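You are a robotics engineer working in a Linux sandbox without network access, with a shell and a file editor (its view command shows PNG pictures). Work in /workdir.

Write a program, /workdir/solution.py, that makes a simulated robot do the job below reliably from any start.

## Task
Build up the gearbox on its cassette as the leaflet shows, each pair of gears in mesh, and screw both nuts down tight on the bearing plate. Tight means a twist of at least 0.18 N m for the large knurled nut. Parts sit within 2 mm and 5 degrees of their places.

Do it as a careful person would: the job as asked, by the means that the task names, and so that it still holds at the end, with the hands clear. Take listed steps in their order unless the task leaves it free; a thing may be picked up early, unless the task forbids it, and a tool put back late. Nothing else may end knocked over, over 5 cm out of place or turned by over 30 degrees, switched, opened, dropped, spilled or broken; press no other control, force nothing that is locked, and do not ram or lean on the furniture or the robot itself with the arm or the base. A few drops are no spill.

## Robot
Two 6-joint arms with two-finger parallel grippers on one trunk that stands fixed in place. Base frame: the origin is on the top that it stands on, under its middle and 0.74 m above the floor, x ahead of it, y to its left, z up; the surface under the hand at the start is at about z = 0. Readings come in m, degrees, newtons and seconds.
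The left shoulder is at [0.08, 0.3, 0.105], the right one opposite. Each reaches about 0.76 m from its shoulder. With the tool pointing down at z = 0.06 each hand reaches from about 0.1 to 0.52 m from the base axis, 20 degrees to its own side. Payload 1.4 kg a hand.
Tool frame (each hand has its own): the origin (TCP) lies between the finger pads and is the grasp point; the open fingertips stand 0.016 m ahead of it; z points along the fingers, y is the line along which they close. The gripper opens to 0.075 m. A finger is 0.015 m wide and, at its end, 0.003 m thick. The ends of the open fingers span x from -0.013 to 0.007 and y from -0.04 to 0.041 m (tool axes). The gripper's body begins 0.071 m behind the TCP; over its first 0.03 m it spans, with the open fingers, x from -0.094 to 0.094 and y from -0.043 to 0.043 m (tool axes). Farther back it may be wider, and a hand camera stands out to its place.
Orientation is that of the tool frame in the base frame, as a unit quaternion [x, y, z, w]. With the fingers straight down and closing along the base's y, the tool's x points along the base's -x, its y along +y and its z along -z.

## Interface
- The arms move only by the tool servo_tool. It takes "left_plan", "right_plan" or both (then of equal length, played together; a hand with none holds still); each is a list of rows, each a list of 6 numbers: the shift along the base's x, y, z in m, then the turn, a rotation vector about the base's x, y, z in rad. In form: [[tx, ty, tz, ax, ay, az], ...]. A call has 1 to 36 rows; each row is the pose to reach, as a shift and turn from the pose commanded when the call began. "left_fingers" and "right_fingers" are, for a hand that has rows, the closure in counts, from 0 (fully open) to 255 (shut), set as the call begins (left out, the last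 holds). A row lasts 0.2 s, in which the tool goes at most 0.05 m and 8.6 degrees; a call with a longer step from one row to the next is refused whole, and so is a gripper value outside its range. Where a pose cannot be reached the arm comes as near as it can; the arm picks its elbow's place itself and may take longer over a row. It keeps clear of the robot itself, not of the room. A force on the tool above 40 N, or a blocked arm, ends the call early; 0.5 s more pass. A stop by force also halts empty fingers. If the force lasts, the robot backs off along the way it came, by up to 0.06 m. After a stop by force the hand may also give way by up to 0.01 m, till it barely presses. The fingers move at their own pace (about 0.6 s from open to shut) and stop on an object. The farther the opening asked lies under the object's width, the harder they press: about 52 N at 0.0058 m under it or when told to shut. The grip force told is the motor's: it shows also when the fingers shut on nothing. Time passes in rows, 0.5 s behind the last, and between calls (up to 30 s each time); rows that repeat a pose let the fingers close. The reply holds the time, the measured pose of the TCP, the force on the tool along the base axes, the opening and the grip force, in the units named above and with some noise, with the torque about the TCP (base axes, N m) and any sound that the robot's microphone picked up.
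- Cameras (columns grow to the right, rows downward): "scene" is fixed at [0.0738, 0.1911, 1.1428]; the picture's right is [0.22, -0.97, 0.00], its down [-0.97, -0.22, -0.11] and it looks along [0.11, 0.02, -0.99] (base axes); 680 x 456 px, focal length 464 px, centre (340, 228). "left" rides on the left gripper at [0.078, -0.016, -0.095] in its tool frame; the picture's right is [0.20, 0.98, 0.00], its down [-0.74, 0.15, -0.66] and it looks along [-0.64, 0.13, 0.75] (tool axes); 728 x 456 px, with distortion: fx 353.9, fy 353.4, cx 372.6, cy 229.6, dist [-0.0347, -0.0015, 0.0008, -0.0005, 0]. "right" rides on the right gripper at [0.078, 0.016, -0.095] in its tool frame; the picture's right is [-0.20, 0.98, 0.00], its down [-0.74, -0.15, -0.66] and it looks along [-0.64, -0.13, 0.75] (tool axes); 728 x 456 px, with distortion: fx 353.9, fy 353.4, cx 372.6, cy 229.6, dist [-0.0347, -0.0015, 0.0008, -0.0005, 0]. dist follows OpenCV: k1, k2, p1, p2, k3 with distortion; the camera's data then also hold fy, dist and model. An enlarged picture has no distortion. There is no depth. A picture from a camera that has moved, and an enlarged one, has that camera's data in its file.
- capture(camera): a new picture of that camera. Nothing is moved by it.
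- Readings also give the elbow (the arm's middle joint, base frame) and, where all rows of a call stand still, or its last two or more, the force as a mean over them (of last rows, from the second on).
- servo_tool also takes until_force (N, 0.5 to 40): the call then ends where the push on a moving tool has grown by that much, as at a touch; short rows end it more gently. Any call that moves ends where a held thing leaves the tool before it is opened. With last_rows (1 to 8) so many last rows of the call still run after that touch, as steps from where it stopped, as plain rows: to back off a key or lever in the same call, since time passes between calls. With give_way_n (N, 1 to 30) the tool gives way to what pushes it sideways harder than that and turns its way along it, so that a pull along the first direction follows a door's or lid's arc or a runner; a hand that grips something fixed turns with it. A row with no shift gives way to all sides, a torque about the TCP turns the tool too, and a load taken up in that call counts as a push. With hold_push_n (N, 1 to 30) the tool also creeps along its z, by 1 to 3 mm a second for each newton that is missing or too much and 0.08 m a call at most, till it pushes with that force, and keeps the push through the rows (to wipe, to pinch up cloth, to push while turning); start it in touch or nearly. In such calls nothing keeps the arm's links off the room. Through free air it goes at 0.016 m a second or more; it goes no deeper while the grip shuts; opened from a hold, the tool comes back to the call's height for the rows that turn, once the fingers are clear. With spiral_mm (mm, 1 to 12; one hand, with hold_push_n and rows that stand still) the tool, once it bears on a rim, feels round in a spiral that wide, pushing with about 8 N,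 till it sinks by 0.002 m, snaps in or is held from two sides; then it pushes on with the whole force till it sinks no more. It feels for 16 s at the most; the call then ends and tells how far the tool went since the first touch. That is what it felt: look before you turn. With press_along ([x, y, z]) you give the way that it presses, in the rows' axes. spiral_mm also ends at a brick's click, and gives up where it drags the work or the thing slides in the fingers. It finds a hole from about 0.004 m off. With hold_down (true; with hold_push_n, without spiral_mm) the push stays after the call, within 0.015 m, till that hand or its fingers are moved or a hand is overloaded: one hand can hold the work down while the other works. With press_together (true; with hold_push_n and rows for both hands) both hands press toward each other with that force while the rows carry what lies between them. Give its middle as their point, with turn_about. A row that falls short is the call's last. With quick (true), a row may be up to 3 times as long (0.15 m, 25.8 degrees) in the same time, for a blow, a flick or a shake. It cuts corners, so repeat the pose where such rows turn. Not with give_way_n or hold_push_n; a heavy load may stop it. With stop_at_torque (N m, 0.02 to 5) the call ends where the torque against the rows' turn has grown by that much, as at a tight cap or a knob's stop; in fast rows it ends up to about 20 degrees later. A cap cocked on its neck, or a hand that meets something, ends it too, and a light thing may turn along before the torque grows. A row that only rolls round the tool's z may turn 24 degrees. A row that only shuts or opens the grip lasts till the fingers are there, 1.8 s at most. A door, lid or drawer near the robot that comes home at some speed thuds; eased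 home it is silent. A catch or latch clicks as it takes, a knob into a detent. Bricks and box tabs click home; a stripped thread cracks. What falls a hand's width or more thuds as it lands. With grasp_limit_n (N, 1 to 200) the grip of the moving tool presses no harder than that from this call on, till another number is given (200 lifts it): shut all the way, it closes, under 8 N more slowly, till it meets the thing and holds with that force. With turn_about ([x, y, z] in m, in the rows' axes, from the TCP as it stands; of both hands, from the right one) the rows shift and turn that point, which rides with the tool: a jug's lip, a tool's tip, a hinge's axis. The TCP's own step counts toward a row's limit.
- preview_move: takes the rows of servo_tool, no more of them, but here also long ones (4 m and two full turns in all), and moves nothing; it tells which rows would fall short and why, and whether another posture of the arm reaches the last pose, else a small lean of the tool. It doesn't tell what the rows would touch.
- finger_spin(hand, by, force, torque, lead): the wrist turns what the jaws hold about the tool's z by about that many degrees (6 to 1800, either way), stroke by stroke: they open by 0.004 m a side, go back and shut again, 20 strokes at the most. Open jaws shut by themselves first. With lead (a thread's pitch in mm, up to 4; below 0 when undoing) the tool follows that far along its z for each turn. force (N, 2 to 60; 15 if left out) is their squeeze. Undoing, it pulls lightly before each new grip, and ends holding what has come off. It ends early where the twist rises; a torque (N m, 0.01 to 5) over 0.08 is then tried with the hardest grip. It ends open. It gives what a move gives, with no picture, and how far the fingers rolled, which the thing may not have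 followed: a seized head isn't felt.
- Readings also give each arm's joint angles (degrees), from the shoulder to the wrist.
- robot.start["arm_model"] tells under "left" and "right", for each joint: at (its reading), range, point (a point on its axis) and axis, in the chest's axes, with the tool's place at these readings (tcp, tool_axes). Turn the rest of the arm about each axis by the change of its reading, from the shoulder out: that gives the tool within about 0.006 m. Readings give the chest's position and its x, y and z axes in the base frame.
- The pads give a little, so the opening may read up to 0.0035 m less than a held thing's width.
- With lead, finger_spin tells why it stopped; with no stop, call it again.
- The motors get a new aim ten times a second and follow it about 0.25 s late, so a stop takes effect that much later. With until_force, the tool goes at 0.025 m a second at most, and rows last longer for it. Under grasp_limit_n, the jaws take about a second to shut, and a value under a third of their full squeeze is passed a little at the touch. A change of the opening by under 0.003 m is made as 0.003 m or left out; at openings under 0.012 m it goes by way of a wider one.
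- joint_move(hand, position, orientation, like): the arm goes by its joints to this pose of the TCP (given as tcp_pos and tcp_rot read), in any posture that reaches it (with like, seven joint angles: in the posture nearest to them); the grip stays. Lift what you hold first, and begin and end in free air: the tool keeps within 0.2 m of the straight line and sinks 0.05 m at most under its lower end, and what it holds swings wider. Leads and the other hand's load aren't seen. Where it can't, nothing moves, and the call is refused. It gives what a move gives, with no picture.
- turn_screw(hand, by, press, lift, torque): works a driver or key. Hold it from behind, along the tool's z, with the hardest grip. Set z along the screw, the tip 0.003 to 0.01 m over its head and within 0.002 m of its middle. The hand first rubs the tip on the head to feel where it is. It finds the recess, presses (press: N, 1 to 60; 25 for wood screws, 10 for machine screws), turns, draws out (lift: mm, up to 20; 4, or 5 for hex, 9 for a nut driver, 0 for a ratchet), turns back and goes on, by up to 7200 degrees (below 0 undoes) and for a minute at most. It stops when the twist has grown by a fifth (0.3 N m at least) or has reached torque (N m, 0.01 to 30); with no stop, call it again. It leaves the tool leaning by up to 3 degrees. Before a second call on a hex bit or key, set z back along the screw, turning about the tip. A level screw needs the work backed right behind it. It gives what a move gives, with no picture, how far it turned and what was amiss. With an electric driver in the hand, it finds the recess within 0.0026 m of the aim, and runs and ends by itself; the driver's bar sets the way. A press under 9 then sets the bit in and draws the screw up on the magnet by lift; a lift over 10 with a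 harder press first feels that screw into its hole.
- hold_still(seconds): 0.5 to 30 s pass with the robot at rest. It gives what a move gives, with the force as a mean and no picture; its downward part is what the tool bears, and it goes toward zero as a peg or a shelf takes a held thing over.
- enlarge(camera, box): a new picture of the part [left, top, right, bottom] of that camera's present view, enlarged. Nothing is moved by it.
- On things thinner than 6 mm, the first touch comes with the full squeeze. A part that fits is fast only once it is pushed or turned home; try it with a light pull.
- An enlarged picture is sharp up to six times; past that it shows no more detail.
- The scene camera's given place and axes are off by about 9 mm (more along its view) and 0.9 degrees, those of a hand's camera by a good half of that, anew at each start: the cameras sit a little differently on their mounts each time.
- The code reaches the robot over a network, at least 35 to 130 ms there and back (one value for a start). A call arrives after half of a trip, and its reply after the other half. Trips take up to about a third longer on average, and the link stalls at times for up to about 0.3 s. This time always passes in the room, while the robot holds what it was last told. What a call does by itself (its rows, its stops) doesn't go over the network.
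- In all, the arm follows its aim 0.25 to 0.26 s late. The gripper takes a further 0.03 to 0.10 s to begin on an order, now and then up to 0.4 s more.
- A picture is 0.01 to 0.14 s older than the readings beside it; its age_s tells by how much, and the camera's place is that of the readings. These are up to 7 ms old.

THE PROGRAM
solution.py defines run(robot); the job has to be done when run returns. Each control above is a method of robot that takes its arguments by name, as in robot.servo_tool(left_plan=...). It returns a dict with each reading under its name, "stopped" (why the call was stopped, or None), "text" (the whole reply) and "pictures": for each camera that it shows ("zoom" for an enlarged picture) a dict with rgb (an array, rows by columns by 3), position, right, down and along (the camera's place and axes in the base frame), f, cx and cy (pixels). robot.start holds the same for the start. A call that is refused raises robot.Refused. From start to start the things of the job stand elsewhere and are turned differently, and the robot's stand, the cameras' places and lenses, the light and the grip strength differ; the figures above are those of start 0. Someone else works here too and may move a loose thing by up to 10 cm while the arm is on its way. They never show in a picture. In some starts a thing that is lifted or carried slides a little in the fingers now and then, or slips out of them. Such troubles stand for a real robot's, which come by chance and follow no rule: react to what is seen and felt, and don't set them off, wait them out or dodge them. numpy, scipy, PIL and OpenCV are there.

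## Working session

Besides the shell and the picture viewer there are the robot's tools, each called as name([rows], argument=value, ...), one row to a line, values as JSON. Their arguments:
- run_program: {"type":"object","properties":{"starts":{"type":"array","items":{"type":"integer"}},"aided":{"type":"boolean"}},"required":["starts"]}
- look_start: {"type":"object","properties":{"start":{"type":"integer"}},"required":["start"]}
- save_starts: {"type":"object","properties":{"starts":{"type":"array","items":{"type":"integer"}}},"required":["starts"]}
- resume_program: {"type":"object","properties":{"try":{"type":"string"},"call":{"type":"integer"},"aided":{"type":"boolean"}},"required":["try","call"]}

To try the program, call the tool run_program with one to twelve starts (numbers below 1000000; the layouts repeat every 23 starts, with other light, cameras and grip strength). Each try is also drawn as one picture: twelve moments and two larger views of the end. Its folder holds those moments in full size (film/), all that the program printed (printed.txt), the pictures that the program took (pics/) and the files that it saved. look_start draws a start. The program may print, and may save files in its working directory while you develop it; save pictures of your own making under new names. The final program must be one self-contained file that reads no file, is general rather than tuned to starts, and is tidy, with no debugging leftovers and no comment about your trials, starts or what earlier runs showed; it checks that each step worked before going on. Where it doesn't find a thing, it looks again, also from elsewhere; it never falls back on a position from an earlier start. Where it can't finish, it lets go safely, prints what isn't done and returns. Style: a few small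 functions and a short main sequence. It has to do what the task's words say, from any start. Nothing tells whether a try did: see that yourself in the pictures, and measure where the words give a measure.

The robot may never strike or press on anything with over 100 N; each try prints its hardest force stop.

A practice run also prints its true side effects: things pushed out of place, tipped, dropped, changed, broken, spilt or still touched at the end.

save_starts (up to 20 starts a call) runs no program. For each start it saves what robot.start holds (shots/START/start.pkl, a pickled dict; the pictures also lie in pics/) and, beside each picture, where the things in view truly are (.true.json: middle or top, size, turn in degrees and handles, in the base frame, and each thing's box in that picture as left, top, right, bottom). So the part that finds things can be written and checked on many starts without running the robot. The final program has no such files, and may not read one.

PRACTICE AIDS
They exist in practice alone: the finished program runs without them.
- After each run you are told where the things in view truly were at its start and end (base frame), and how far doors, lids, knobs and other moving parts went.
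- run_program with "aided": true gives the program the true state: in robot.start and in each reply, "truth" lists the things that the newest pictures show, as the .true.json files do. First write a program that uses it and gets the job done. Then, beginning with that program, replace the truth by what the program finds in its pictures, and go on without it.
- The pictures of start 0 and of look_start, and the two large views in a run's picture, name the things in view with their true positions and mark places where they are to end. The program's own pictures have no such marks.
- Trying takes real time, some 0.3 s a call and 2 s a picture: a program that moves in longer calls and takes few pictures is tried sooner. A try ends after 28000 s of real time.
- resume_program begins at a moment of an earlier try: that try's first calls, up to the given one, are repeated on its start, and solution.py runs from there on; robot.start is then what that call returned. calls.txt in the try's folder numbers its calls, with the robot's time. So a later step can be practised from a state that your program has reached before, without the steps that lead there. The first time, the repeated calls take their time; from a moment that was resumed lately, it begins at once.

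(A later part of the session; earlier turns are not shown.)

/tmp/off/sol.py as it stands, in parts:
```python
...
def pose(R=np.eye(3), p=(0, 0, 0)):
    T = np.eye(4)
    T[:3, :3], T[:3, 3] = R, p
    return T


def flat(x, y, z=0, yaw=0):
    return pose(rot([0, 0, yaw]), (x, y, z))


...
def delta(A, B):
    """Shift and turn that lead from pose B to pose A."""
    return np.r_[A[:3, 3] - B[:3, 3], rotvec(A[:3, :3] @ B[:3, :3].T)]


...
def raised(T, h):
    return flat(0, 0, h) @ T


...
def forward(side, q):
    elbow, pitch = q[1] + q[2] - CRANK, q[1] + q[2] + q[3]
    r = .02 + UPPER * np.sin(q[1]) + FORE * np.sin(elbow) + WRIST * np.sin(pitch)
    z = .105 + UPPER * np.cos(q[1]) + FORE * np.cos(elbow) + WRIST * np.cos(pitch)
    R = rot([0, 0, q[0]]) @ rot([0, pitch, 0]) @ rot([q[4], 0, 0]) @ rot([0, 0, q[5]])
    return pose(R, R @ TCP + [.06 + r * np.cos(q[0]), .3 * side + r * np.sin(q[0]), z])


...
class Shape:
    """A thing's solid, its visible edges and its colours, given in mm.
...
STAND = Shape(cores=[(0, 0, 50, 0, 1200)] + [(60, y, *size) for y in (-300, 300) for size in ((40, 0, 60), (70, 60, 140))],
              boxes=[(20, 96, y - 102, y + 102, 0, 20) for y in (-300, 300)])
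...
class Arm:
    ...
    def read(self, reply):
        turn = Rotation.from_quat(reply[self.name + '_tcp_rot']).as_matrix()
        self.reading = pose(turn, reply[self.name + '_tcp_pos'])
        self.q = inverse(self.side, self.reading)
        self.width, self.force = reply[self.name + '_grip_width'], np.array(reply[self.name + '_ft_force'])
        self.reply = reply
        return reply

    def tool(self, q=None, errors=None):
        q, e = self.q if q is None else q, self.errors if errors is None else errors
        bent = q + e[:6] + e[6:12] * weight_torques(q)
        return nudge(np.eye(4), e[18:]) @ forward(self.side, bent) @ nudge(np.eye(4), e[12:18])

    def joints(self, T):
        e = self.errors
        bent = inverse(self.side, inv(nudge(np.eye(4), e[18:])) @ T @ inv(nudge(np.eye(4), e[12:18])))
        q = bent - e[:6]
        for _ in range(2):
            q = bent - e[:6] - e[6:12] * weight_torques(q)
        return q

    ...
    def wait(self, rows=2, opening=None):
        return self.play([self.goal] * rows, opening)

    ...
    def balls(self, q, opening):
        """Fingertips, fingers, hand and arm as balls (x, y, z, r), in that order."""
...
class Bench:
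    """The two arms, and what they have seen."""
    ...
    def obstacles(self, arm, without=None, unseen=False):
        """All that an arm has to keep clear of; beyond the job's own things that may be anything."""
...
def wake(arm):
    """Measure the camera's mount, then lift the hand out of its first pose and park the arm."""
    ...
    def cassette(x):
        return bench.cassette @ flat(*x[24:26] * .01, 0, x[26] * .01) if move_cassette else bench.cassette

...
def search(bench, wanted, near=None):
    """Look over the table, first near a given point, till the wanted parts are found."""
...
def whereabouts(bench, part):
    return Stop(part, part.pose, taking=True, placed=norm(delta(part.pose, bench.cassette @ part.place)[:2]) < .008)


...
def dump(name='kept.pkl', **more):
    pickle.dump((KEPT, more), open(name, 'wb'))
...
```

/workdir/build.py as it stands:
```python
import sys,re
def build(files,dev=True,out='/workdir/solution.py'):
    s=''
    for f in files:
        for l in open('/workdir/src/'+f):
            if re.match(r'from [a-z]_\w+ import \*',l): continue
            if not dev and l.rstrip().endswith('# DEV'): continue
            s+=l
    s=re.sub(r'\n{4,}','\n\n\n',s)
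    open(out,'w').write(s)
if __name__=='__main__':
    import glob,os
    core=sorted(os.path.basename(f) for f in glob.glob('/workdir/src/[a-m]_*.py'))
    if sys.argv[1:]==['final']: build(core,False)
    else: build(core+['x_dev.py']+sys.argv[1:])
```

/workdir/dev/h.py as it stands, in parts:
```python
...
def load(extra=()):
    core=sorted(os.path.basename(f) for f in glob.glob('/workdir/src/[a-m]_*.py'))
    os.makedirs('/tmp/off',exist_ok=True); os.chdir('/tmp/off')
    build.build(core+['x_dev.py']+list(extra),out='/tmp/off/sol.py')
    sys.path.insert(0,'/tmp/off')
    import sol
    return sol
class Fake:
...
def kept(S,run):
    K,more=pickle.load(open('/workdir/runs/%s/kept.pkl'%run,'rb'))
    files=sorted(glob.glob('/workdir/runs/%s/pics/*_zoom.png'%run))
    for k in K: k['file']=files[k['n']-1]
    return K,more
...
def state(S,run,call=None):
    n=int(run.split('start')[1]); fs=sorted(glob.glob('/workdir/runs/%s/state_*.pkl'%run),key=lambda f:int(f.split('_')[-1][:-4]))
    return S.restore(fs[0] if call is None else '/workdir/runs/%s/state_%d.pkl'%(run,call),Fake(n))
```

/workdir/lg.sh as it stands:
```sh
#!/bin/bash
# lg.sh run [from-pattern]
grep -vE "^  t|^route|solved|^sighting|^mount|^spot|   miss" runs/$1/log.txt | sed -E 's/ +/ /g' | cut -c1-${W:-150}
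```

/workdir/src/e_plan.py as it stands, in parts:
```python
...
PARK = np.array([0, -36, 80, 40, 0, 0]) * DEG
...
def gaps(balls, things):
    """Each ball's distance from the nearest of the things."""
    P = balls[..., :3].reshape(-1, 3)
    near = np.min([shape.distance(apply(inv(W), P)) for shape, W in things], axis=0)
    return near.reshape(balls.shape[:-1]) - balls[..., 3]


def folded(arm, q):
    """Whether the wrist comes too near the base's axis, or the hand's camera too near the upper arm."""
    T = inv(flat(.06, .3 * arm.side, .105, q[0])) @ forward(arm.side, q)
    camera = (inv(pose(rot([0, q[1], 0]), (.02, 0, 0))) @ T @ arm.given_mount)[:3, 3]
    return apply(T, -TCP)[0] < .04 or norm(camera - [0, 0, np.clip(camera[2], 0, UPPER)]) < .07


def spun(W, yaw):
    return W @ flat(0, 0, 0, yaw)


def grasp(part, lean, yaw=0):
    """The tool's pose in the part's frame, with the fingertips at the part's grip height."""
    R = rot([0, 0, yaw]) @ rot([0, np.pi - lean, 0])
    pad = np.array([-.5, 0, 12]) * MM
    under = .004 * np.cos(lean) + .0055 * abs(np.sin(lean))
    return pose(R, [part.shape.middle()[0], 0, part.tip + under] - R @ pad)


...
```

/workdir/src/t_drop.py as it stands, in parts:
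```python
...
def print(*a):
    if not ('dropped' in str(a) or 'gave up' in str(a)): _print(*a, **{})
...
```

```bash
cd /workdir; grep -h ^tighten runs/038_*/log.txt | sed -E 's/tighten //' | cut -c1-120; ./lg.sh 038_start85 | tail -22; grep -B2 -A1 "out of reach" runs/038_start73/log.txt runs/038_start79/log.txt | cut -c1-420 | sed -E 's/ +/ /g' | head -50
```

```text
[0.17, 0.3, 0.36, 0.37, 0.41, 0.42, 0.43, 0.37, 0.38, 0.36]
[0.34, 0.43, 0.38, 0.32, 0.27, 0.22, 0.31, 0.4, 0.48, 0.51]
[0.23, 0.3, 0.35, 0.44, 0.5, 0.46, 0.45, 0.4, 0.3, 0.36]
[0.21, 0.31, 0.42, 0.42, 0.47, 0.44, 0.41, 0.35, 0.32, 0.29]
[0.02, 0.02, 0.02, 0.03, 0.06, 0.02, 0.02, 0.03, 0.07, 0.01]
[0.25, 0.33, 0.28, 0.26, 0.23, 0.27, 0.33, 0.37, 0.45, 0.44]
[0.3, 0.3, 0.37, 0.41, 0.41, 0.55, 0.55, 0.45, 0.4, 0.38]
[0.19, 0.29, 0.31, 0.36, 0.29, 0.36, 0.41, 0.43, 0.47, 0.45]
[0.06, 0.05, 0.02, 0.04, 0.05, 0.03, 0.05, 0.02, 0.02, 0.01]
[0.22, 0.3, 0.28, 0.26, 0.24, 0.17, 0.2, 0.21, 0.26, 0.38]
[0.21, 0.32, 0.36, 0.33, 0.4, 0.42, 0.46, 0.46, 0.51, 0.51]
[0.22, 0.3, 0.29, 0.38, 0.42, 0.42, 0.41, 0.46, 0.39, 0.34]
[0.14, 0.32, 0.34, 0.38, 0.42, 0.48, 0.5, 0.52, 0.59, 0.59]
[0.28, 0.53, 0.53, 0.59, 0.54, 0.46, 0.43, 0.38, 0.35, 0.26]
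[0.2, 0.3, 0.19, 0.2, 0.18, 0.14, 0.22, 0.27, 0.28, 0.28]
[0.3, 0.29, 0.33, 0.39, 0.34, 0.35, 0.39, 0.32, 0.23, 0.24]
[0.14, 0.25, 0.34, 0.41, 0.4, 0.45, 0.46, 0.43, 0.31, 0.4]
[0.23, 0.36, 0.32, 0.29, 0.25, 0.33, 0.4, 0.47, 0.53, 0.5]
[0.22, 0.25, 0.29, 0.32, 0.33, 0.37, 0.44, 0.45, 0.47, 0.49]
[0.14, 0.31, 0.28, 0.24, 0.27, 0.31, 0.34, 0.35, 0.36, 0.43]
[0.19, 0.34, 0.34, 0.27, 0.25, 0.24, 0.22, 0.22, 0.24, 0.34]
[0.2, 0.3, 0.29, 0.37, 0.35, 0.4, 0.39, 0.46, 0.48, 0.53]
[0.23, 0.27, 0.3, 0.29, 0.24, 0.24, 0.29, 0.38, 0.42, 0.43]
[0.17, 0.23, 0.3, 0.29, 0.33, 0.36, 0.42, 0.43, 0.45, 0.42]
[0.23, 0.29, 0.32, 0.32, 0.38, 0.4, 0.39, 0.37, 0.33, 0.29]
choose output shaft right cost 0.2 lean 10 placed
found 0.65 [-4.97 0.08 3.21 -0.14 0.24 0. ]
 options [('OUTPUT_SHAFT', 0, 0.05), ('NUT', 0, 0.05)] 97
 options [('NUT', 0, 0.26), ('OUTPUT_SHAFT', 0, 0.25)] 98
in hand 0.68 [-0.15 -0.83 0.77 0.6 0.57 -0. ]
in hand 0.62 [ 0.13 -0.04 -0. 0.04 0.12 -0. ]
assembly 0.83 [-0.65 0.44 -0.21 0.11 0.06 -0.03]
assembly 0.72 [-0.64 1.1 -0.33 -0. 0.11 0.2 ]
seat output shaft 0.68 [-0.19 0.16 0.47 0.06 0.25 -0. ]
===== white output gear call 205 t 399.4 cpu 93
SETBACK no grasp was found
SETBACK no grasp was found
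SETBACK no grasp was found
SETBACK no grasp was found
SETBACK no grasp was found
SETBACK no grasp was found
SETBACK no grasp was found
SETBACK no grasp was found
SETBACK no grasp was found
SETBACK no grasp was found
===== parking call 243 t 523.9 cpu 942
===== END call 244 t 560.8 cpu 942
runs/038_start73/log.txt- options [('NUT', 0, 0.31), ('yellowIN', 0, 0.26), ('blueOUT', 0, 0.23), ('redIN', 0, 0.22)] 121
runs/038_start73/log.txt- t515.8 l [108.7 178.85 64.94] err [-0.33 1.08 0.32 -0.43 0.49 -0.24] F [0.2 0.6 0.2] w34.1 g 0.1 
runs/038_start73/log.txt: t517.2 l [106.56 178.05 47.92] err [-0.86 -1.32 10.57 -0.2 0.37 -0.16] F [0.8 0.1 1.5] w34.1 g 0.1 left hand out of reach, approached as far as the arm can: row 4 (row 4: the arm would meet the robot's body; short by 0.003 m and 0.0 degrees)
runs/038_start73/log.txt- t517.9 l [106.46 178.05 48.02] err [-0.1 0. 0.1 -0.02 0. 0.11] F [-0.1 0.8 -0.7] w34.1 g 0.0 relax 
--
runs/038_start73/log.txt- options [('NUT', 0, 0.21)] 124
runs/038_start73/log.txt- t528.9 l [115.25 181.46 65.79] err [ 1.39 1.61 -1.28 0.7 -0.42 -0.07] F [-0.3 0. -1.7] w34.1 g 0.1 
runs/038_start73/log.txt: t530.5 l [114.37 181.11 48.43] err [ 1.17 0.29 10.12 0.05 -0.34 0. ] F [0.6 0. 1.5] w34.1 g 0.1 left hand out of reach, approached as far as the arm can: row 5 (row 5: the arm would meet the robot's body; short by 0.008 m and 0.0 degrees)
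runs/038_start73/log.txt- t531.2 l [114.47 181.12 48.53] err [0.1 0. 0.1 0. 0. 0. ] F [ 0.2 0.6 -0.8] w34.1 g 0.1 relax 
--
runs/038_start73/log.txt- options [('NUT', 0, 0.17)] 127
runs/038_start73/log.txt- t543.0 l [106.81 177.91 64.83] err [-1.26 -0.18 2.72 -0.37 0.41 0.03] F [ 0.1 -0.2 1.4] w34.1 g 0.1 
runs/038_start73/log.txt: t544.0 l [107.16 177.42 61.93] err [ 0.13 -0.6 24.81 -0.47 0.42 -0.15] F [ 0. -2.5 1.3] w34.1 g 0.1 left hand out of reach, approached as far as the arm can: row 2 (row 2: the arm would meet the robot's body; short by 0.009 m and 0.0 degrees)
runs/038_start73/log.txt- t544.8 l [106.95 177.31 61.93] err [-0.2 -0.1 0. 0. 0. 0. ] F [-0.7 -0.5 0.2] w34.1 g 0.1 relax 
--
runs/038_start73/log.txt- options [('yellowIN', 0, 0.28), ('NUT', 0, 0.28), ('redIN', 0, 0.15), ('blueOUT', 0, 0.14)] 130
runs/038_start73/log.txt- t557.8 l [116.61 181.8 64.15] err [ 0.57 2.69 -3.01 0.76 0.18 -0.11] F [-0.9 0.3 -1.5] w34.1 g 0.1 
runs/038_start73/log.txt: t559.0 l [117.52 179.43 57.65] err [ 2.42 -0.84 19.18 -0.31 -0.44 -0.17] F [ 1.7 0.4 -0.2] w34.1 g 0.0 left hand out of reach, approached as far as the arm can: row 3 (row 3: the arm would meet the robot's body; short by 0.007 m and 0.0 degrees)
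runs/038_start73/log.txt- t559.7 l [117.83 179.73 57.36] err [ 0.3 0.3 -0.3 0.13 0.02 0.09] F [ 0.9 -0.4 -0.4] w34.1 g 0.1 relax 
--
runs/038_start73/log.txt- options [] 133
runs/038_start73/log.txt- t574.1 l [108.37 176.07 65.39] err [ 0.9 -0.47 1.62 0.12 -0.42 0.11] F [ 0.3 -1. 1.4] w34.1 g 0.0 
runs/038_start73/log.txt: t574.9 l [107.78 176.14 64.28] err [ 1.46 -1.02 27.09 -0.57 -0.56 -0.14] F [-0.3 -2.8 0.1] w34.1 g 0.0 left hand out of reach, approached as far as the arm can: row 1 (row 1: the arm would meet the robot's body; short by 0.005 m and 1.0 degrees)
runs/038_start73/log.txt- t575.7 l [107.78 176.54 64.38] err [ 0. 0.4 0.1 0.13 0.04 -0.09] F [0. 1. 0.3] w34.1 g 0.0 relax 
--
runs/038_start73/log.txt-choose yellow input gear left cost 2.7 lean 0 placed
runs/038_start73/log.txt-route 0 21
runs/038_start73/log.txt: t578.8 l [104.27 177.61 62.36] err [ -7.89 2.2 -1.85 6.4 -17.59 48.96] F [-0.6 -0.3 -0.7] w34.1 g 0.1 {'left_fingers': 134} left hand out of reach, approached as far as the arm can: row 5 (row 5: the arm would meet the robot's body; short by 0.002 m and 5.0 degrees)
runs/038_start73/log.txt-SETBACK it found no way there; nothing moved
--
runs/038_start79/log.txt- t989.0 l [326.83 92.69 141.87] err [-0.8 0.03 1.18 -0.23 -0.15 0.61] F [-2.1 1.3 -0.9] w24.0 g 56.9 
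runs/038_start79/log.txt- t990.0 l [327.08 92.62 141.82] err [-0.62 -0.01 0.99 -0.41 -0.41 1.2 ] F [ 1.4 -0.8 2.9] w24.0 g 57.2 
runs/038_start79/log.txt: t991.0 l [327.17 92.59 141.85] err [-0.64 -0.06 0.89 -0.28 -0.56 2.93] F [ 1.9 -1.6 3.5] w24.0 g 57.6 left hand out of reach, approached as far as the arm can: row 2 (row 2: joint 4 at its end (1 is at the shoulder); short by 0.003 m and 1.0 degrees)
runs/038_start79/log.txt- t991.8 l [327.39 92.83 141.91] err [ 0.2 0.2 0.1 -0.01 0.13 0.25] F [-0.4 -0.5 -0.2] w24.0 g 57.2 relax 
```

View /workdir/runs/038_start85/film.png

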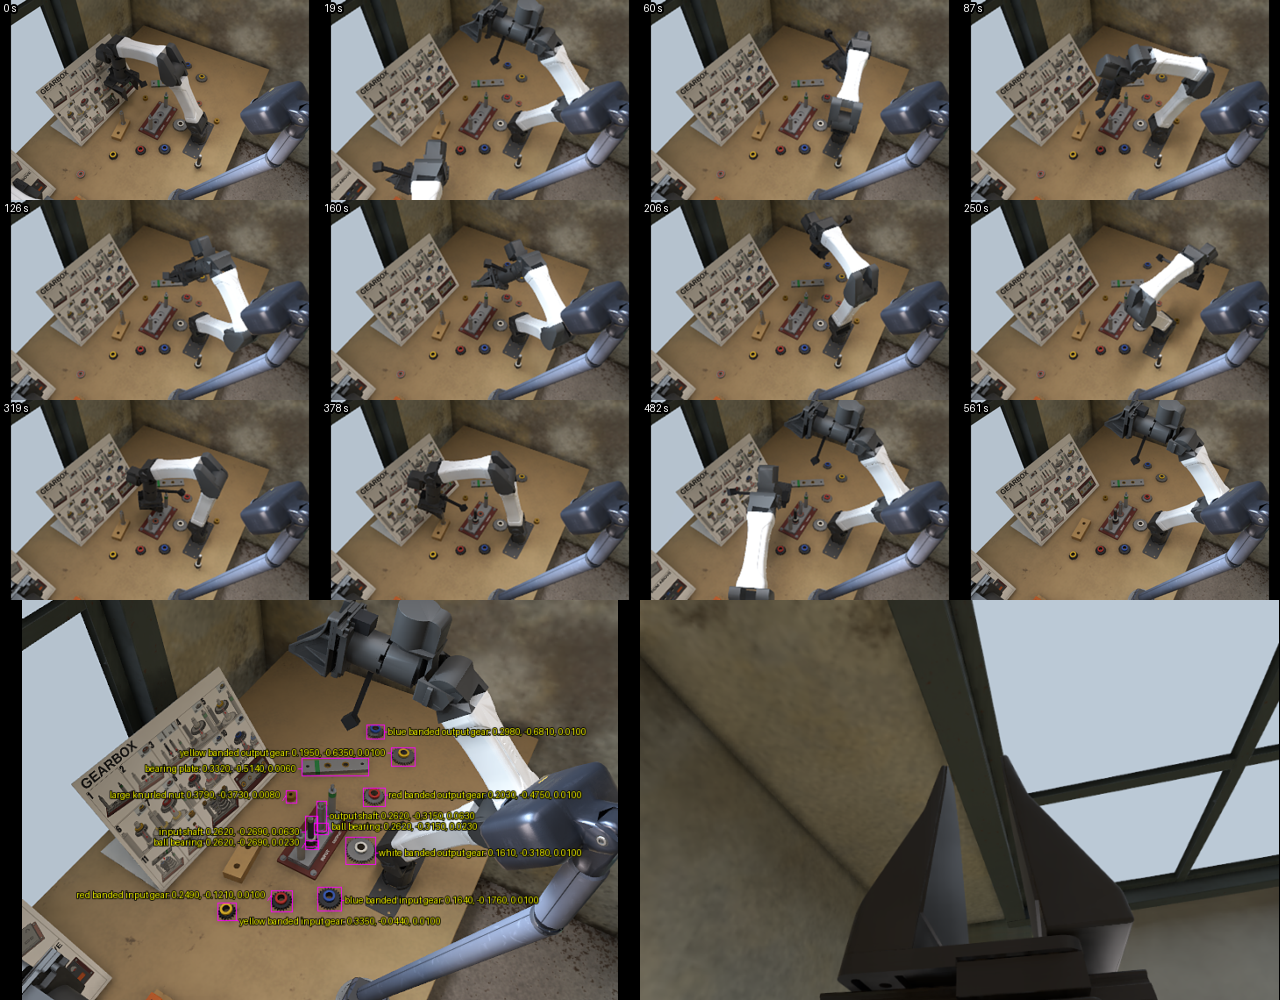

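```bash
cd /workdir; grep -l preview_move -r dev old src | head; grep -h -A3 -r "preview" runs/00[1-9]_*/printed.txt 2>/dev/null | head -20; cat > dev/g1.py <<'EOF'
from h import *
S=load(); from numpy.linalg import inv,norm
DEG=S.DEG
b=state(S,'038_start85',205); p=b.loose[0]; print(p.name,p.pose[:3,3],b.cassette[:3,3])
for arm in b.arms:
  things=b.obstacles(arm,p); st=S.whereabouts(b,p)
  names=['TABLE','STAND','limits','parked','backdrop']+[('ASSEMBLY' if s is b.assembly else 'other') for s,W in things[5:]]
  for lean in np.arange(-50,61,10):
    G=S.grasp(p,lean*DEG); out=[]
    for yaw in np.arange(0,360,4):
        qs=[arm.joints(S.raised(S.spun(p.pose,yaw*DEG)@G,h)) for h in (0,st.lift)]
        room=min(map(S.slack,qs))
        if room<0: continue
        fold=any(S.folded(arm,q) for q in qs)
        sweep=np.linspace(*(arm.balls(q,st.opening) for q in qs),4)
        g=[S.gaps(sweep,[t])[:,S.TIPS:].min() for t in things]
        out.append((round(min(g)*1e3),names[np.argmin(g)],yaw,round(room/DEG),fold,(qs[0]/DEG).round()))
    out.sort(key=lambda o:-o[0])
    print(arm.name,lean,len(out)); [print('    ',o) for o in out[:2]]; [print('  nf',o) for o in out if not o[4]][:0] if 0 else [print('  nf',o) for o in [o for o in out if not o[4]][:1]]
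EOF
cd dev; python3 g1.py
```

```text
old/t_2.pyTraceback (most recent call last):
  File "/workdir/dev/g1.py", line 4, in <module>
    b=state(S,'038_start85',205); p=b.loose[0]; print(p.name,p.pose[:3,3],b.cassette[:3,3])
  File "/workdir/dev/h.py", line 32, in state
    return S.restore(fs[0] if call is None else '/workdir/runs/%s/state_%d.pkl'%(run,call),Fake(n))
                                                                                           ~~~~^^^
  File "/workdir/dev/h.py", line 12, in __init__
    def __init__(s,n): s.start=pickle.load(open('/workdir/shots/%d/start.pkl'%n,'rb'))
                                           ~~~~^^^^^^^^^^^^^^^^^^^^^^^^^^^^^^^^^^^^^^
FileNotFoundError: [Errno 2] No such file or directory: '/workdir/shots/85/start.pkl'
```

```bash
cd /workdir; sed -i "s#'/workdir/shots/%d/start.pkl'%n#'/workdir/shots/%d/start.pkl'%(n if n<40 else n%23)#" dev/h.py; cd dev; python3 g1.py; grep -n -B2 -A6 preview_move ../old/t_2.py | head -40; grep -rh -i "row" ../runs/002*/printed.txt | head -8 | cut -c1-400
```

```text
white output gear [ 0.15 -0.32 -0.  ] [ 0.25 -0.29  0.  ]
right -50 81
     (-11, 'TABLE', np.int64(164), 14, False, array([-73.,  17., 143.,  64., -22.,  20.]))
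     (-11, 'TABLE', np.int64(168), 13, False, array([-70.,  18., 142.,  65., -21.,  19.]))
  nf (-11, 'TABLE', np.int64(164), 14, False, array([-73.,  17., 143.,  64., -22.,  20.]))
right -40 82
     (7, 'STAND', np.int64(196), 12, False, array([-49.,  13., 137.,  67., -14.,  17.]))
     (7, 'ASSEMBLY', np.int64(200), 12, False, array([-46.,  14., 136.,  67., -13.,  16.]))
  nf (7, 'STAND', np.int64(196), 12, False, array([-49.,  13., 137.,  67., -14.,  17.]))
right -30 78
     (10, 'STAND', np.int64(208), 14, False, array([-39.,   4., 138.,  65.,  -9.,  17.]))
     (8, 'STAND', np.int64(204), 14, False, array([-41.,   3., 139.,  65., -10.,  18.]))
  nf (10, 'STAND', np.int64(208), 14, False, array([-39.,   4., 138.,  65.,  -9.,  17.]))
right -20 78
     (5, 'STAND', np.int64(200), 16, False, array([-40.,  -9., 143.,  62.,  -8.,  25.]))
     (4, 'STAND', np.int64(196), 16, False, array([-42., -10., 144.,  62.,  -8.,  27.]))
  nf (5, 'STAND', np.int64(200), 16, False, array([-40.,  -9., 143.,  62.,  -8.,  25.]))
right -10 80
     (0, 'STAND', np.int64(200), 18, False, array([-35., -20., 147.,  61.,  -4.,  31.]))
     (-1, 'STAND', np.int64(204), 18, False, array([-33., -19., 146.,  60.,  -4.,  29.]))
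  nf (0, 'STAND', np.int64(200), 18, False, array([-35., -20., 147.,  61.,  -4.,  31.]))
right 0 71
     (-8, 'STAND', np.int64(204), 19, False, array([-26., -31., 150.,  60.,   1.,  36.]))
     (-9, 'STAND', np.int64(200), 19, False, array([-27., -31., 150.,  60.,   2.,  39.]))
  nf (-8, 'STAND', np.int64(204), 19, False, array([-26., -31., 150.,  60.,   1.,  36.]))
right 10 62
     (-13, 'STAND', np.int64(0), 11, False, array([ -2., -41., 152.,  68.,  -9., -96.]))
     (-13, 'STAND', np.int64(156), 11, False, array([-17., -41., 152.,  69.,  11.,  93.]))
  nf (-13, 'STAND', np.int64(0), 11, False, array([ -2., -41., 152.,  68.,  -9., -96.]))
right 20 53
     (-13, 'STAND', np.int64(0), 3, False, array([ -21.,  -36.,  151.,   72.,  -17., -115.]))
     (-13, 'STAND', np.int64(152), 2, False, array([  0., -34., 150.,  73.,  19., 116.]))
  nf (-13, 'STAND', np.int64(0), 3, False, array([ -21.,  -36.,  151.,   72.,  -17., -115.]))
right 30 43
     (-13, 'STAND', np.int64(172), 2, False, array([ 18., -31., 151.,  74.,  28., 116.]))
     (-13, 'STAND', np.int64(176), 5, False, array([ 19., -33., 151.,  73.,  29., 113.]))
  nf (-13, 'STAND', np.int64(172), 2, False, array([ 18., -31., 151.,  74.,  28., 116.]))
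right 40 29
     (-22, 'STAND', np.int64(196), 1, False, array([ 40., -33., 154.,  76.,  37., 117.]))
     (-25, 'STAND', np.int64(200), 3, False, array([ 42., -35., 155.,  76.,  38., 113.]))
  nf (-22, 'STAND', np.int64(196), 1, False, array([ 40., -33., 154.,  76.,  37., 117.]))
right 50 0
right 60 0
left -50 0
left -40 0
left -30 0
left -20 0
left -10 0
left 0 0
left 10 0
left 20 0
left 30 0
left 40 11
     (-13, 'STAND', np.int64(168), 2, False, array([-79.,  61.,  42.,  39.,  14.,  17.]))
     (-13, 'STAND', np.int64(172), 6, False, array([-79.,  60.,  45.,  37.,  11.,  14.]))
  nf (-13, 'STAND', np.int64(168), 2, False, array([-79.,  61.,  42.,  39.,  14.,  17.]))
left 50 22
     (-11, 'STAND', np.int64(144), 5, False, array([-74.,  62.,  43.,  38.,  37.,  39.]))
     (-11, 'STAND', np.int64(148), 14, False, array([-74.,  59.,  50.,  32.,  34.,  34.]))
  nf (-11, 'STAND', np.int64(144), 5, False, array([-74.,  62.,  43.,  38.,  37.,  39.]))
left 60 27
     (-19, 'TABLE', np.int64(148), 36, False, array([-72.,  53.,  68.,  10.,  40.,  29.]))
     (-19, 'TABLE', np.int64(152), 40, False, array([-73.,  51.,  72.,   6.,  37.,  26.]))
  nf (-19, 'TABLE', np.int64(148), 36, False, array([-72.,  53.,  68.,  10.,  40.,  29.]))
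21-        q1=q+[0,-.1,-.45,.2,0,0]; q1=np.clip(q1,LOW+.05,HIGH-.05); q0=np.r_[q[0],np.radians([-20,100,75,0,0])]
22-        rows=[delta(forward(1,x),a.aim).tolist() for x in (q0,q1,(q1+q)/2,q)]
23:        try: t=robot.preview_move(left_plan=rows)['text']
24-        except robot.Refused as e: t='refused '+str(e)
25-        out.append((q,t))
26-    pickle.dump((data,out),open('probe.pkl','wb'))grep: ../runs/002*/printed.txt: No such file or directory
```

```bash
cd /workdir; grep -E "choose yellow input|SETBACK|=====" runs/038_start73/log.txt | sed -n 8,30p; grep -n -A12 "it found no way" runs/038_start73/log.txt | cut -c1-200; ls runs/038_start73/ | grep state; cat > dev/g2.py <<'EOF'
from h import *
S=load(); from numpy.linalg import inv,norm
DEG=S.DEG
import re
K,_=kept(S,'038_start73')
b=state(S,'038_start73'.strip(),int(sys.argv[1])); arm=b.arms[0]
for k in K:
    if k['n'] in (119,120,121,122,124,127,130,133,136,137,139):
        T=arm.tool(k['q'])
        B=arm.balls(k['q'],.034); g=S.gaps(B,[(S.STAND,np.eye(4))]); i=g.argmin()
        print(k['n'],T[:3,3].round(3),(k['q']/DEG).round(),'gap',round(g[i]*1e3),i,(B[i]*1e3).round(), 'x axis',T[:3,0].round(2))
EOF
```

```text
===== yellow output gear call 249 t 465.0 cpu 100
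===== yellow input gear call 280 t 509.4 cpu 104
choose yellow input gear left cost 2.0 lean 20 placed
SETBACK the left arm could not reach
choose yellow input gear left cost 2.2 lean 20 placed
SETBACK the left arm could not reach
choose yellow input gear left cost 2.3 lean 20 placed
SETBACK the left arm could not reach
choose yellow input gear left cost 2.5 lean 20 placed
SETBACK the left arm could not reach
choose yellow input gear left cost 2.6 lean 20 placed
SETBACK the left arm could not reach
choose yellow input gear left cost 2.7 lean 0 placed
SETBACK it found no way there; nothing moved
choose yellow input gear left cost 2.7 lean 0 placed
===== red output gear call 356 t 620.0 cpu 116
===== red input gear call 381 t 656.1 cpu 120
===== blue output gear call 410 t 698.7 cpu 128
===== blue input gear call 436 t 733.5 cpu 131
===== plate call 461 t 765.0 cpu 135
===== nut call 486 t 798.4 cpu 139
===== nut call 605 t 1058.1 cpu 146
===== parking call 713 t 1301.5 cpu 153
478:SETBACK it found no way there; nothing moved
479-choose yellow input gear left cost 2.7 lean 0 placed
480-route 0 19
481-  t584.3 l [111.13 178.06  61.52] err [-1.09  0.4  -1.75  0.69  0.35  0.12] F [-0.7  0.9 -0.8] w34.1 g 0.1 {'left_fingers': 134} 
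482-found 0.75 [ 0.19 -2.34  0.07 -0.03 -0.02  0.  ]
483-  options [('yellowIN', 0, 0.23), ('NUT', 0, 0.23)] 136
484-  t585.7 l [111.53 175.42  61.99] err [-0.02  0.7  -1.35  0.68  0.36 -0.15] F [ 0.6  2.6 -1.7] w34.1 g 0.1  
485-  t587.5 l [112.33 173.4   40.19] err [ 2.39 -3.63  3.53 -0.38 -0.26 -0.14] F [-0.1  0.9  0.9] w34.1 g 0.0  
486-   miss [ 0.87 -3.68  1.84 -0.17  0.19 -0.06]
487-  t588.5 l [112.29 177.37  32.81] err [ 2.02 -3.47  3.74 -0.26  0.37 -0.1 ] F [-0.2 -0.5  1.1] w34.1 g 0.1  
488-   miss [ 0.83  0.29  0.46  0.24  0.46 -0.06]
489-  t589.4 l [112.79 176.09  27.52] err [ 3.11 -4.67  2.9  -0.41  0.42 -0.15] F [-0.7  0.4  2.8] w34.1 g 0.0  
490-   miss [ 1.33 -0.99 -0.84 -0.06  0.17 -0.06]
state_113.pkl
state_143.pkl
state_196.pkl
state_221.pkl
state_249.pkl
state_280.pkl
state_356.pkl
state_381.pkl
state_4.pkl
state_410.pkl
state_436.pkl
state_461.pkl
state_486.pkl
state_605.pkl
state_713.pkl
state_714.pkl
state_89.pkl
```

View /workdir/runs/038_start73/film.png

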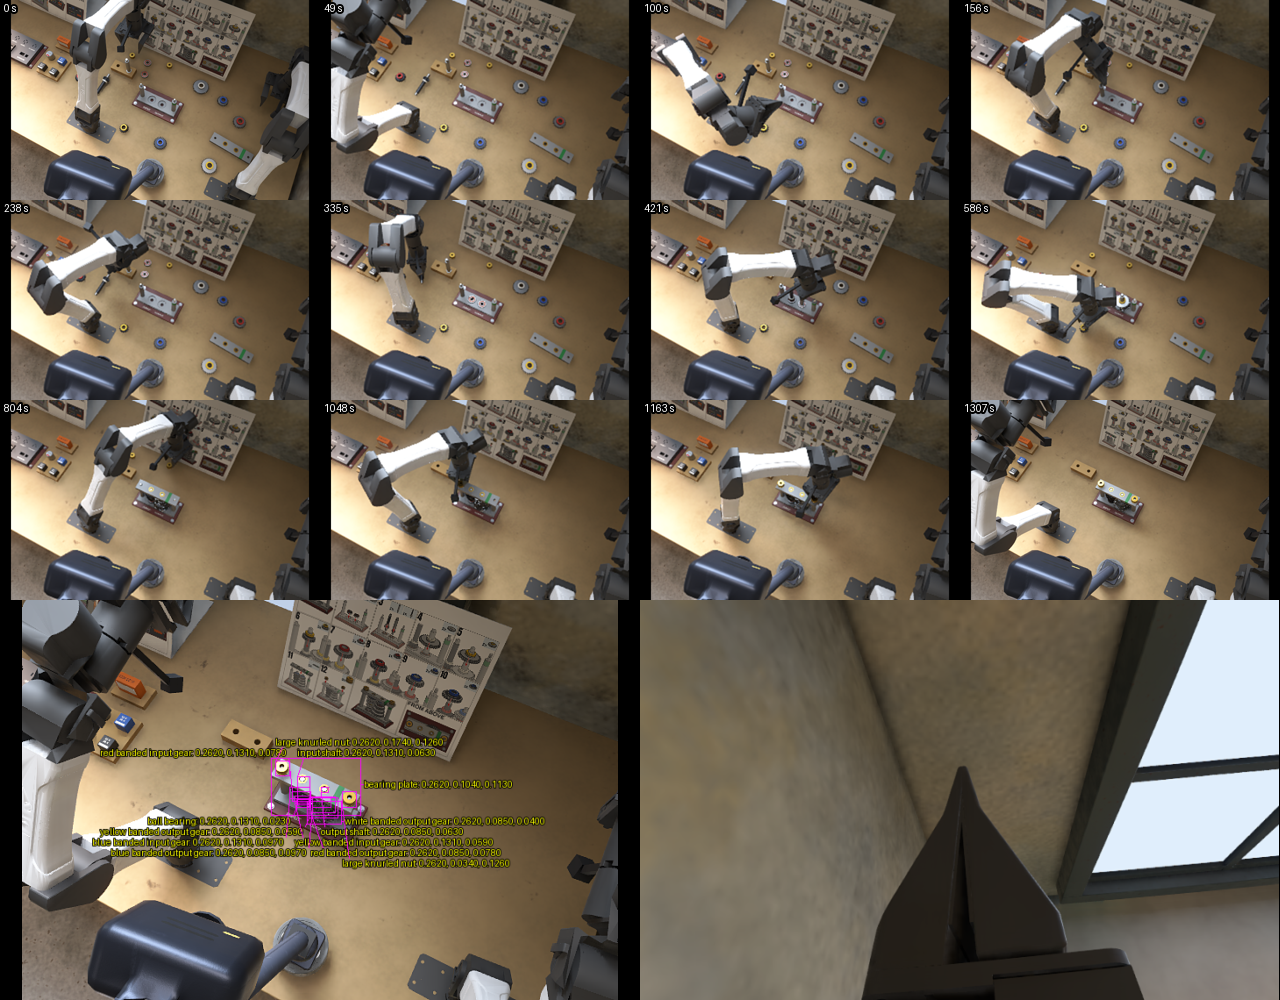

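```bash
cd /workdir; cat > src/t_probe.py <<'EOF'
def run(robot):
    bench = Bench(robot)
    for arm in bench.arms: wake(arm)
    arm = bench.arms[0]; arm.wait(4, .038); part = bench.loose[4]; R = np.random.default_rng(int(abs(arm.reading[0, 3]) * 1e6)); out = []
    while len(out) < 500:
        r, az, lean, yaw = R.uniform([.06, -125, -40, 0], [.2, 125, 50, 360])
        W = flat(.06 + r * np.cos(az * DEG), .3 + r * np.sin(az * DEG), R.uniform(-.008, .01), yaw * DEG)
        qs = [arm.joints(raised(W @ grasp(part, lean * DEG), h)) for h in np.arange(.1, -.001, -.01)]
        g = gaps(arm.balls(qs[-1], .038), [(STAND, np.eye(4))]).min()
        if min(map(slack, qs)) < 3 * DEG or not -.025 < g < .04: continue
        up = np.r_[qs[0][0], PARK[1:5], qs[0][5]]; mid = qs[0] + np.array([0, 0, -.5, 0, 0, 0])
        way = [*np.linspace(PARK, up, 6)[1:], *np.linspace(up, mid, 5)[1:], *np.linspace(mid, qs[0], 5)[1:-1], *qs]
        try: t = robot.preview_move(left_plan=[delta(forward(1, q), arm.aim).tolist() for q in way])['text']
        except robot.Refused as e: t = 'refused ' + str(e)
        out.append((np.array(way), t))
    pickle.dump(out, open('probe.pkl', 'wb'))
    for w, t in out[:3]: print(t[:400])
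EOF
python3 build.py t_probe.py
```

```text
(no output)
```

run_program(starts=[0,1])

```text
start 0: the program ran to its end; ended at 47 s after 505 calls; force stops 0; side effects: none; picture: runs/039_start0/film.png
truly, at the start (base frame, m): ball bearing middle [0.159, 0.415, 0.005], turned -167.0 degrees; ball bearing middle [0.274, 0.02, 0.005], turned 62.0 degrees; input shaft middle [0.365, 0.303, 0.054], turned -17.0 degrees; output shaft middle [0.446, 0.334, 0.059], turned -115.0 degrees; white banded output gear middle [0.44, 0.036, 0.01], turned -121.0 degrees; yellow banded output gear middle [0.18, -0.101, 0.01], turned 68.0 degrees; yellow banded input gear middle [0.461, 0.164, 0.01], turned -123.0 degrees; red banded output gear middle [0.383, -0.112, 0.01], turned 109.0 degrees; red banded input gear middle [0.443, 0.515, 0.01], turned -26.0 degrees; blue banded output gear middle [0.175, 0.208, 0.01], turned -126.0 degrees; bearing plate middle [0.552, -0.146, 0.006], turned -97.0 degrees; large knurled nut middle [0.371, 0.439, 0.008], turned -44.0 degrees; large knurled nut middle [0.329, -0.041, 0.008], turned 131.0 degrees; shaft block middle [0.457, 0.359, 0.012], turned -115.0 degrees; gearbox leaflet middle [0.623, 0.217, 0.133], turned -93.0 degrees; blue relay middle [0.294, 0.608, 0.022], turned -90.0 degrees
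truly, at the end (base frame, m): ball bearing middle [0.274, 0.02, 0.005], turned 62.0 degrees; input shaft middle [0.365, 0.303, 0.054], turned -17.0 degrees; output shaft middle [0.446, 0.334, 0.059], turned -115.0 degrees; white banded output gear middle [0.44, 0.036, 0.01], turned -121.0 degrees; yellow banded output gear middle [0.18, -0.101, 0.01], turned 68.0 degrees; yellow banded input gear middle [0.461, 0.164, 0.01], turned -123.0 degrees; red banded output gear middle [0.383, -0.112, 0.01], turned 109.0 degrees; red banded input gear middle [0.443, 0.515, 0.01], turned -26.0 degrees; blue banded output gear middle [0.175, 0.208, 0.01], turned -126.0 degrees; blue banded input gear middle [0.263, 0.317, 0.01], turned 33.0 degrees; bearing plate middle [0.552, -0.146, 0.006], turned -97.0 degrees; large knurled nut middle [0.371, 0.439, 0.008], turned -44.0 degrees; large knurled nut middle [0.329, -0.041, 0.008], turned 131.0 degrees
every row is in reach
left hand would fall short: row 16, 17, 18, 19, 20, 21, 22, 23 (row 16: the arm would meet the robot's body; short by 0.009 m and 0.0 degrees; no clear posture reaches the last pose from here)
left hand would fall short: row 19, 20, 21, 22, 23 (row 19: the arm would meet the robot's body; short by 0.008 m and 0.0 degrees; no clear posture reaches the last pose from here; it does with the tool turned by [-14.0, 5.0, 3.0] degrees about the base axes)

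start 1: the program ran to its end; ended at 50 s after 505 calls; force stops 0; side effects: none; picture: runs/039_start1/film.png
truly, at the start (base frame, m): ball bearing middle [0.206, 0.491, 0.005], turned 54.0 degrees; ball bearing middle [0.448, 0.165, 0.005], turned 146.0 degrees; input shaft middle [0.187, 0.169, 0.054], turned 173.0 degrees; output shaft middle [0.47, 0.235, 0.059], turned -64.0 degrees; white banded output gear middle [0.388, -0.021, 0.01], turned 2.0 degrees; yellow banded output gear middle [0.167, -0.05, 0.01], turned -19.0 degrees; yellow banded input gear middle [0.464, 0.419, 0.01], turned 86.0 degrees; red banded output gear middle [0.274, -0.05, 0.01], turned 77.0 degrees; red banded input gear middle [0.21, 0.328, 0.01], turned 90.0 degrees; blue banded output gear middle [0.473, 0.093, 0.01], turned 132.0 degrees; blue banded input gear middle [0.314, 0.371, 0.01], turned -155.0 degrees; bearing plate middle [0.473, -0.041, 0.006], turned -93.0 degrees; large knurled nut middle [0.246, 0.183, 0.008], turned 148.0 degrees; large knurled nut middle [0.376, 0.244, 0.008], turned -26.0 degrees; shaft block middle [0.458, 0.259, 0.012], turned -64.0 degrees; gearbox leaflet middle [0.629, 0.215, 0.133], turned -92.0 degrees
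truly, at the end (base frame, m): ball bearing middle [0.206, 0.491, 0.005], turned 54.0 degrees; ball bearing middle [0.448, 0.165, 0.005], turned 146.0 degrees; input shaft middle [0.187, 0.169, 0.054], turned 173.0 degrees; output shaft middle [0.47, 0.235, 0.059], turned -64.0 degrees; white banded output gear middle [0.388, -0.021, 0.01], turned 2.0 degrees; yellow banded output gear middle [0.167, -0.05, 0.01], turned -19.0 degrees; yellow banded input gear middle [0.464, 0.419, 0.01], turned 86.0 degrees; red banded output gear middle [0.274, -0.05, 0.01], turned 77.0 degrees; red banded input gear middle [0.21, 0.328, 0.01], turned 90.0 degrees; blue banded output gear middle [0.473, 0.093, 0.01], turned 132.0 degrees; blue banded input gear middle [0.314, 0.371, 0.01], turned -155.0 degrees; bearing plate middle [0.473, -0.041, 0.006], turned -93.0 degrees; large knurled nut middle [0.376, 0.244, 0.008], turned -26.0 degrees
every row is in reach
every row is in reach
every row is in reach
```

```bash
cd /workdir; cat > dev/g3.py <<'EOF'
from h import *
import re,collections
S=load(); from numpy.linalg import inv,norm
DEG=S.DEG
arm=S.Bench(Fake(0)).arms[0]
D=[]; why=collections.Counter()
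for r in ('039_start0','039_start1'):
    for way,t in pickle.load(open('/workdir/runs/%s/probe.pkl'%r,'rb')):
        m=re.search(r'\(row (\d+): ([^;]*);',t)
        if not m: D.append((way[-1],0)); why['ok']+=1; continue
        i=int(m.group(1))-1; why[(m.group(2),i<12)]+=1
        if 'body' in m.group(2) or 'itself' in m.group(2):
            D.append((way[i],1))
            if i>0: D.append((way[i-1],0))
print(why)
Q=np.array([d[0] for d in D]); Y=np.array([d[1] for d in D]); B=np.array([arm.balls(q,.038) for q in Q])
pickle.dump((Q,Y,B),open('/tmp/probe.pkl','wb'))
plate=S.Shape(boxes=[(20,96,198,402,0,20)]); col=S.Shape(cores=[(60,300,40,0,60)]); sh=S.Shape(cores=[(60,300,70,60,140)]); pole=S.Shape(cores=[(0,0,50,0,1200)])
G=np.array([S.gaps(B,[(s,np.eye(4))]) for s in (plate,col,sh,pole)])
g=G.min((0,2)); F=np.array([S.folded(arm,q) for q in Q])
for lo in range(-30,60,5):
    m=(g*1e3>=lo)&(g*1e3<lo+5)
    if m.any(): print(lo,m.sum(),'fail',Y[m].sum(),'folded fail',(Y&F)[m].sum(),'folded ok',((1-Y)&F)[m].sum())
for i in np.where((Y==1)&(g>.003)&~F)[0][:40]:
    a=G[:,i].min(1); j=G[a.argmin(),i].argmin(); print((a*1e3).round(),j,(B[i,j]*1e3-[60,300,0,0]).round(),(Q[i]/DEG).round())
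EOF
cd dev; python3 g3.py
```

```text
Counter({("the arm would meet the robot's body", False): 483, 'ok': 470, ('joint 1 at its end (1 is at the shoulder)', True): 11, ("the arm would meet the robot's body", True): 10, ('joint 4 at its end (1 is at the shoulder)', True): 9, ('joint 5 at its end (1 is at the shoulder)', True): 6, ('joint 6 at its end (1 is at the shoulder)', True): 5, ('joint 4, 5 at its end (1 is at the shoulder)', True): 3, ("the arm can't take that pose from this posture", True): 1, ('joint 3, 4 at its end (1 is at the shoulder)', True): 1, ('joint 4, 6 at its end (1 is at the shoulder)', True): 1})
-25 93 fail 59 folded fail 58 folded ok 30
-20 87 fail 53 folded fail 47 folded ok 26
-15 107 fail 54 folded fail 35 folded ok 27
-10 173 fail 69 folded fail 32 folded ok 43
-5 124 fail 44 folded fail 26 folded ok 25
0 103 fail 38 folded fail 23 folded ok 15
5 153 fail 59 folded fail 39 folded ok 25
10 131 fail 41 folded fail 25 folded ok 23
15 136 fail 39 folded fail 25 folded ok 28
20 112 fail 20 folded fail 13 folded ok 24
25 79 fail 9 folded fail 5 folded ok 20
30 75 fail 2 folded fail 0 folded ok 9
35 65 fail 1 folded fail 0 folded ok 3
40 7 fail 2 folded fail 0 folded ok 2
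45 5 fail 2 folded fail 0 folded ok 3
50 1 fail 1 folded fail 0 folded ok 0
[ 9. 47.  3. 61.] 85 [ 38.  74. 111.  10.] [ 59. -39. 147.  64. -15. -63.]
[19. 63.  7. 19.] 90 [-70. -59. 147.  16.] [-111.  -35.  144.   62.   -8.  -40.]
[ 28.  47.  16. 113.] 40 [56. 81. 71. 12.] [ 77. -21. 150.  63.  30. -66.]
[38. 45. 13. 84.] 49 [47. 80. 71. 10.] [ 61. -30. 153.  57.  23. -91.]
[ 25.  44.   5. 131.] 90 [ 36. -84.  91.  16.] [-46. -45. 157.  50. -26. -54.]
[30. 58.  8. 58.] 37 [  7.  91. 121.  13.] [ 78. -34. 141.  71.   8.  75.]
[16. 62. 19. 39.] 1 [ -35. -103.   38.    2.] [-124.  -26.  141.   65.   -1.   53.]
[28. 58.  6. 62.] 85 [ 34.  79. 127.  10.] [ 59. -38. 143.  69. -23. -75.]
[ 15.  53.  12. 124.] 80 [-35.  85. 105.  10.] [124. -38. 148.  61.  25.  70.]
[27. 42. 12. 82.] 62 [ 50. -77.  77.  10.] [-69. -28. 153.  58. -15.  80.]
[35. 39.  8. 33.] 44 [-19.  86.  71.  10.] [ 83. -41. 158.  51. -31. 113.]
[30. 38.  7. 53.] 44 [ 18. -85.  68.  10.] [-80. -33. 155.  55. -21. 100.]
[36. 64.  7. 54.] 85 [-32. -81. 135.  10.] [-122.  -40.  142.   69.  -22.  -68.]
[29. 58. 25. 91.] 50 [40. 97. 79. 10.] [ 67. -27. 150.  56. -16.  89.]
[ 90. 108.  46.  87.] 40 [ -7. 116. 175.  12.] [ 92. -28. 127.  81.   3. -92.]
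[12. 58. 20. 47.] 7 [  45. -110.   26.    2.] [-79. -29. 147.  63.   4.  99.]
[ 16.  40.   3. 132.] 87 [ 79.  67. 160.  36.] [ 29. -47. 158.  55. -39. -67.]
[ 16.  70.  35. 133.] 0 [ -5. 119.  19.   2.] [104. -19. 142.  59.   2. -44.]
[21. 58. 25. 65.] 12 [-28. 125.  32.   4.] [ 78. -32. 152.  54. -34. -78.]
[120. 114.  45.  50.] 44 [ -57. -109.  154.   10.] [-126.  -28.  133.   77.  -35.   76.]
[126. 120.  41.  74.] 42 [ 17. 112. 169.  11.] [  83.  -30.  129.   78.   17. -101.]
[26. 34.  3. 57.] 91 [-40. -89.  70.  24.] [-93. -54. 158.  37. -30. -31.]
[36. 62.  8. 46.] 85 [ -1.  88. 138.  10.] [ 86. -38. 141.  68. -14. -58.]
[269. 251. 166.   7.] 38 [-115. -257.  317.   13.] [-121.   -8.   84.   77.   -0.    5.]
[  7.  57.  23. 111.] 5 [ 30. 111.  20.   2.] [ 55. -24. 146.  59.  -2.  65.]
[ 32.  60.  28. 162.] 39 [ 24. 108.  82.  13.] [ 46. -12. 147.  63. -33.  59.]
[ 6. 61. 24.  7.] 2 [ -39. -107.   25.    2.] [-87. -19. 143.  63.   8. -53.]
[10. 42.  8. 93.] 36 [39. 82. 83. 13.] [ 66. -26. 147.  60.   1. -40.]
[  7.  63.  29. 132.] 0 [ 32. 110.  17.   2.] [ 95. -17. 143.  59.   6. -49.]
[15. 61. 19. 18.] 2 [ -37. -106.   36.    2.] [-85. -24. 142.  66.   7. -60.]
[26. 47. 12. 81.] 44 [  6. -92.  88.  10.] [-69. -29. 150.  59.  -0. 108.]
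[35. 57. 16. 13.] 93 [-104. -205.  229.   42.] [-117.  -24.  136.   71.   -2.   36.]
[  5.  54.  14. 100.] 0 [-46. 100.  23.   2.] [112. -34. 147.  59.  -9. -49.]
[22. 71. 25. 26.] 0 [  11. -118.   38.    2.] [-82. -27. 141.  62.  -4. -41.]
[13. 51. 21. 30.] 91 [  44. -106.   56.   24.] [-84. -34. 153.  42.  42.  63.]
[ 16.  50.  20. 160.] 17 [ 25. 114.  35.   3.] [ 36. -15. 150.  60. -28.  61.]
[285. 254. 174.  21.] 36 [-120. -242.  343.   13.] [-125.  -12.   81.   71.   -1.    9.]
[31. 67. 33. 42.] 0 [  -5. -109.   52.    2.] [-76. -16. 134.  70.   6. -36.]
[ 16.  39.  11. 135.] 87 [ 96. -67. 143.  36.] [-24. -34. 157.  54.  47.  87.]
[22. 63. 17. 45.] 38 [  -3. -100.  108.   13.] [-79. -29. 143.  68.   8. -76.]
```

```bash
cd /workdir; python3 - <<'EOF'
s=open('src/t_probe.py').read()
s=s.replace("< 500","< 200").replace("out.append((np.array(way), t))","""try: t1 = robot.preview_move(left_plan=[delta(forward(1, way[-1]), arm.aim).tolist()])['text']
        except robot.Refused as e: t1 = 'refused ' + str(e)
        out.append((np.array(way), t, t1))""").replace("    for w, t in out[:3]: print(t[:400])\n","")
open('src/t_probe.py','w').write(s)
EOF
python3 build.py t_probe.py
```

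```text
(no output)
```

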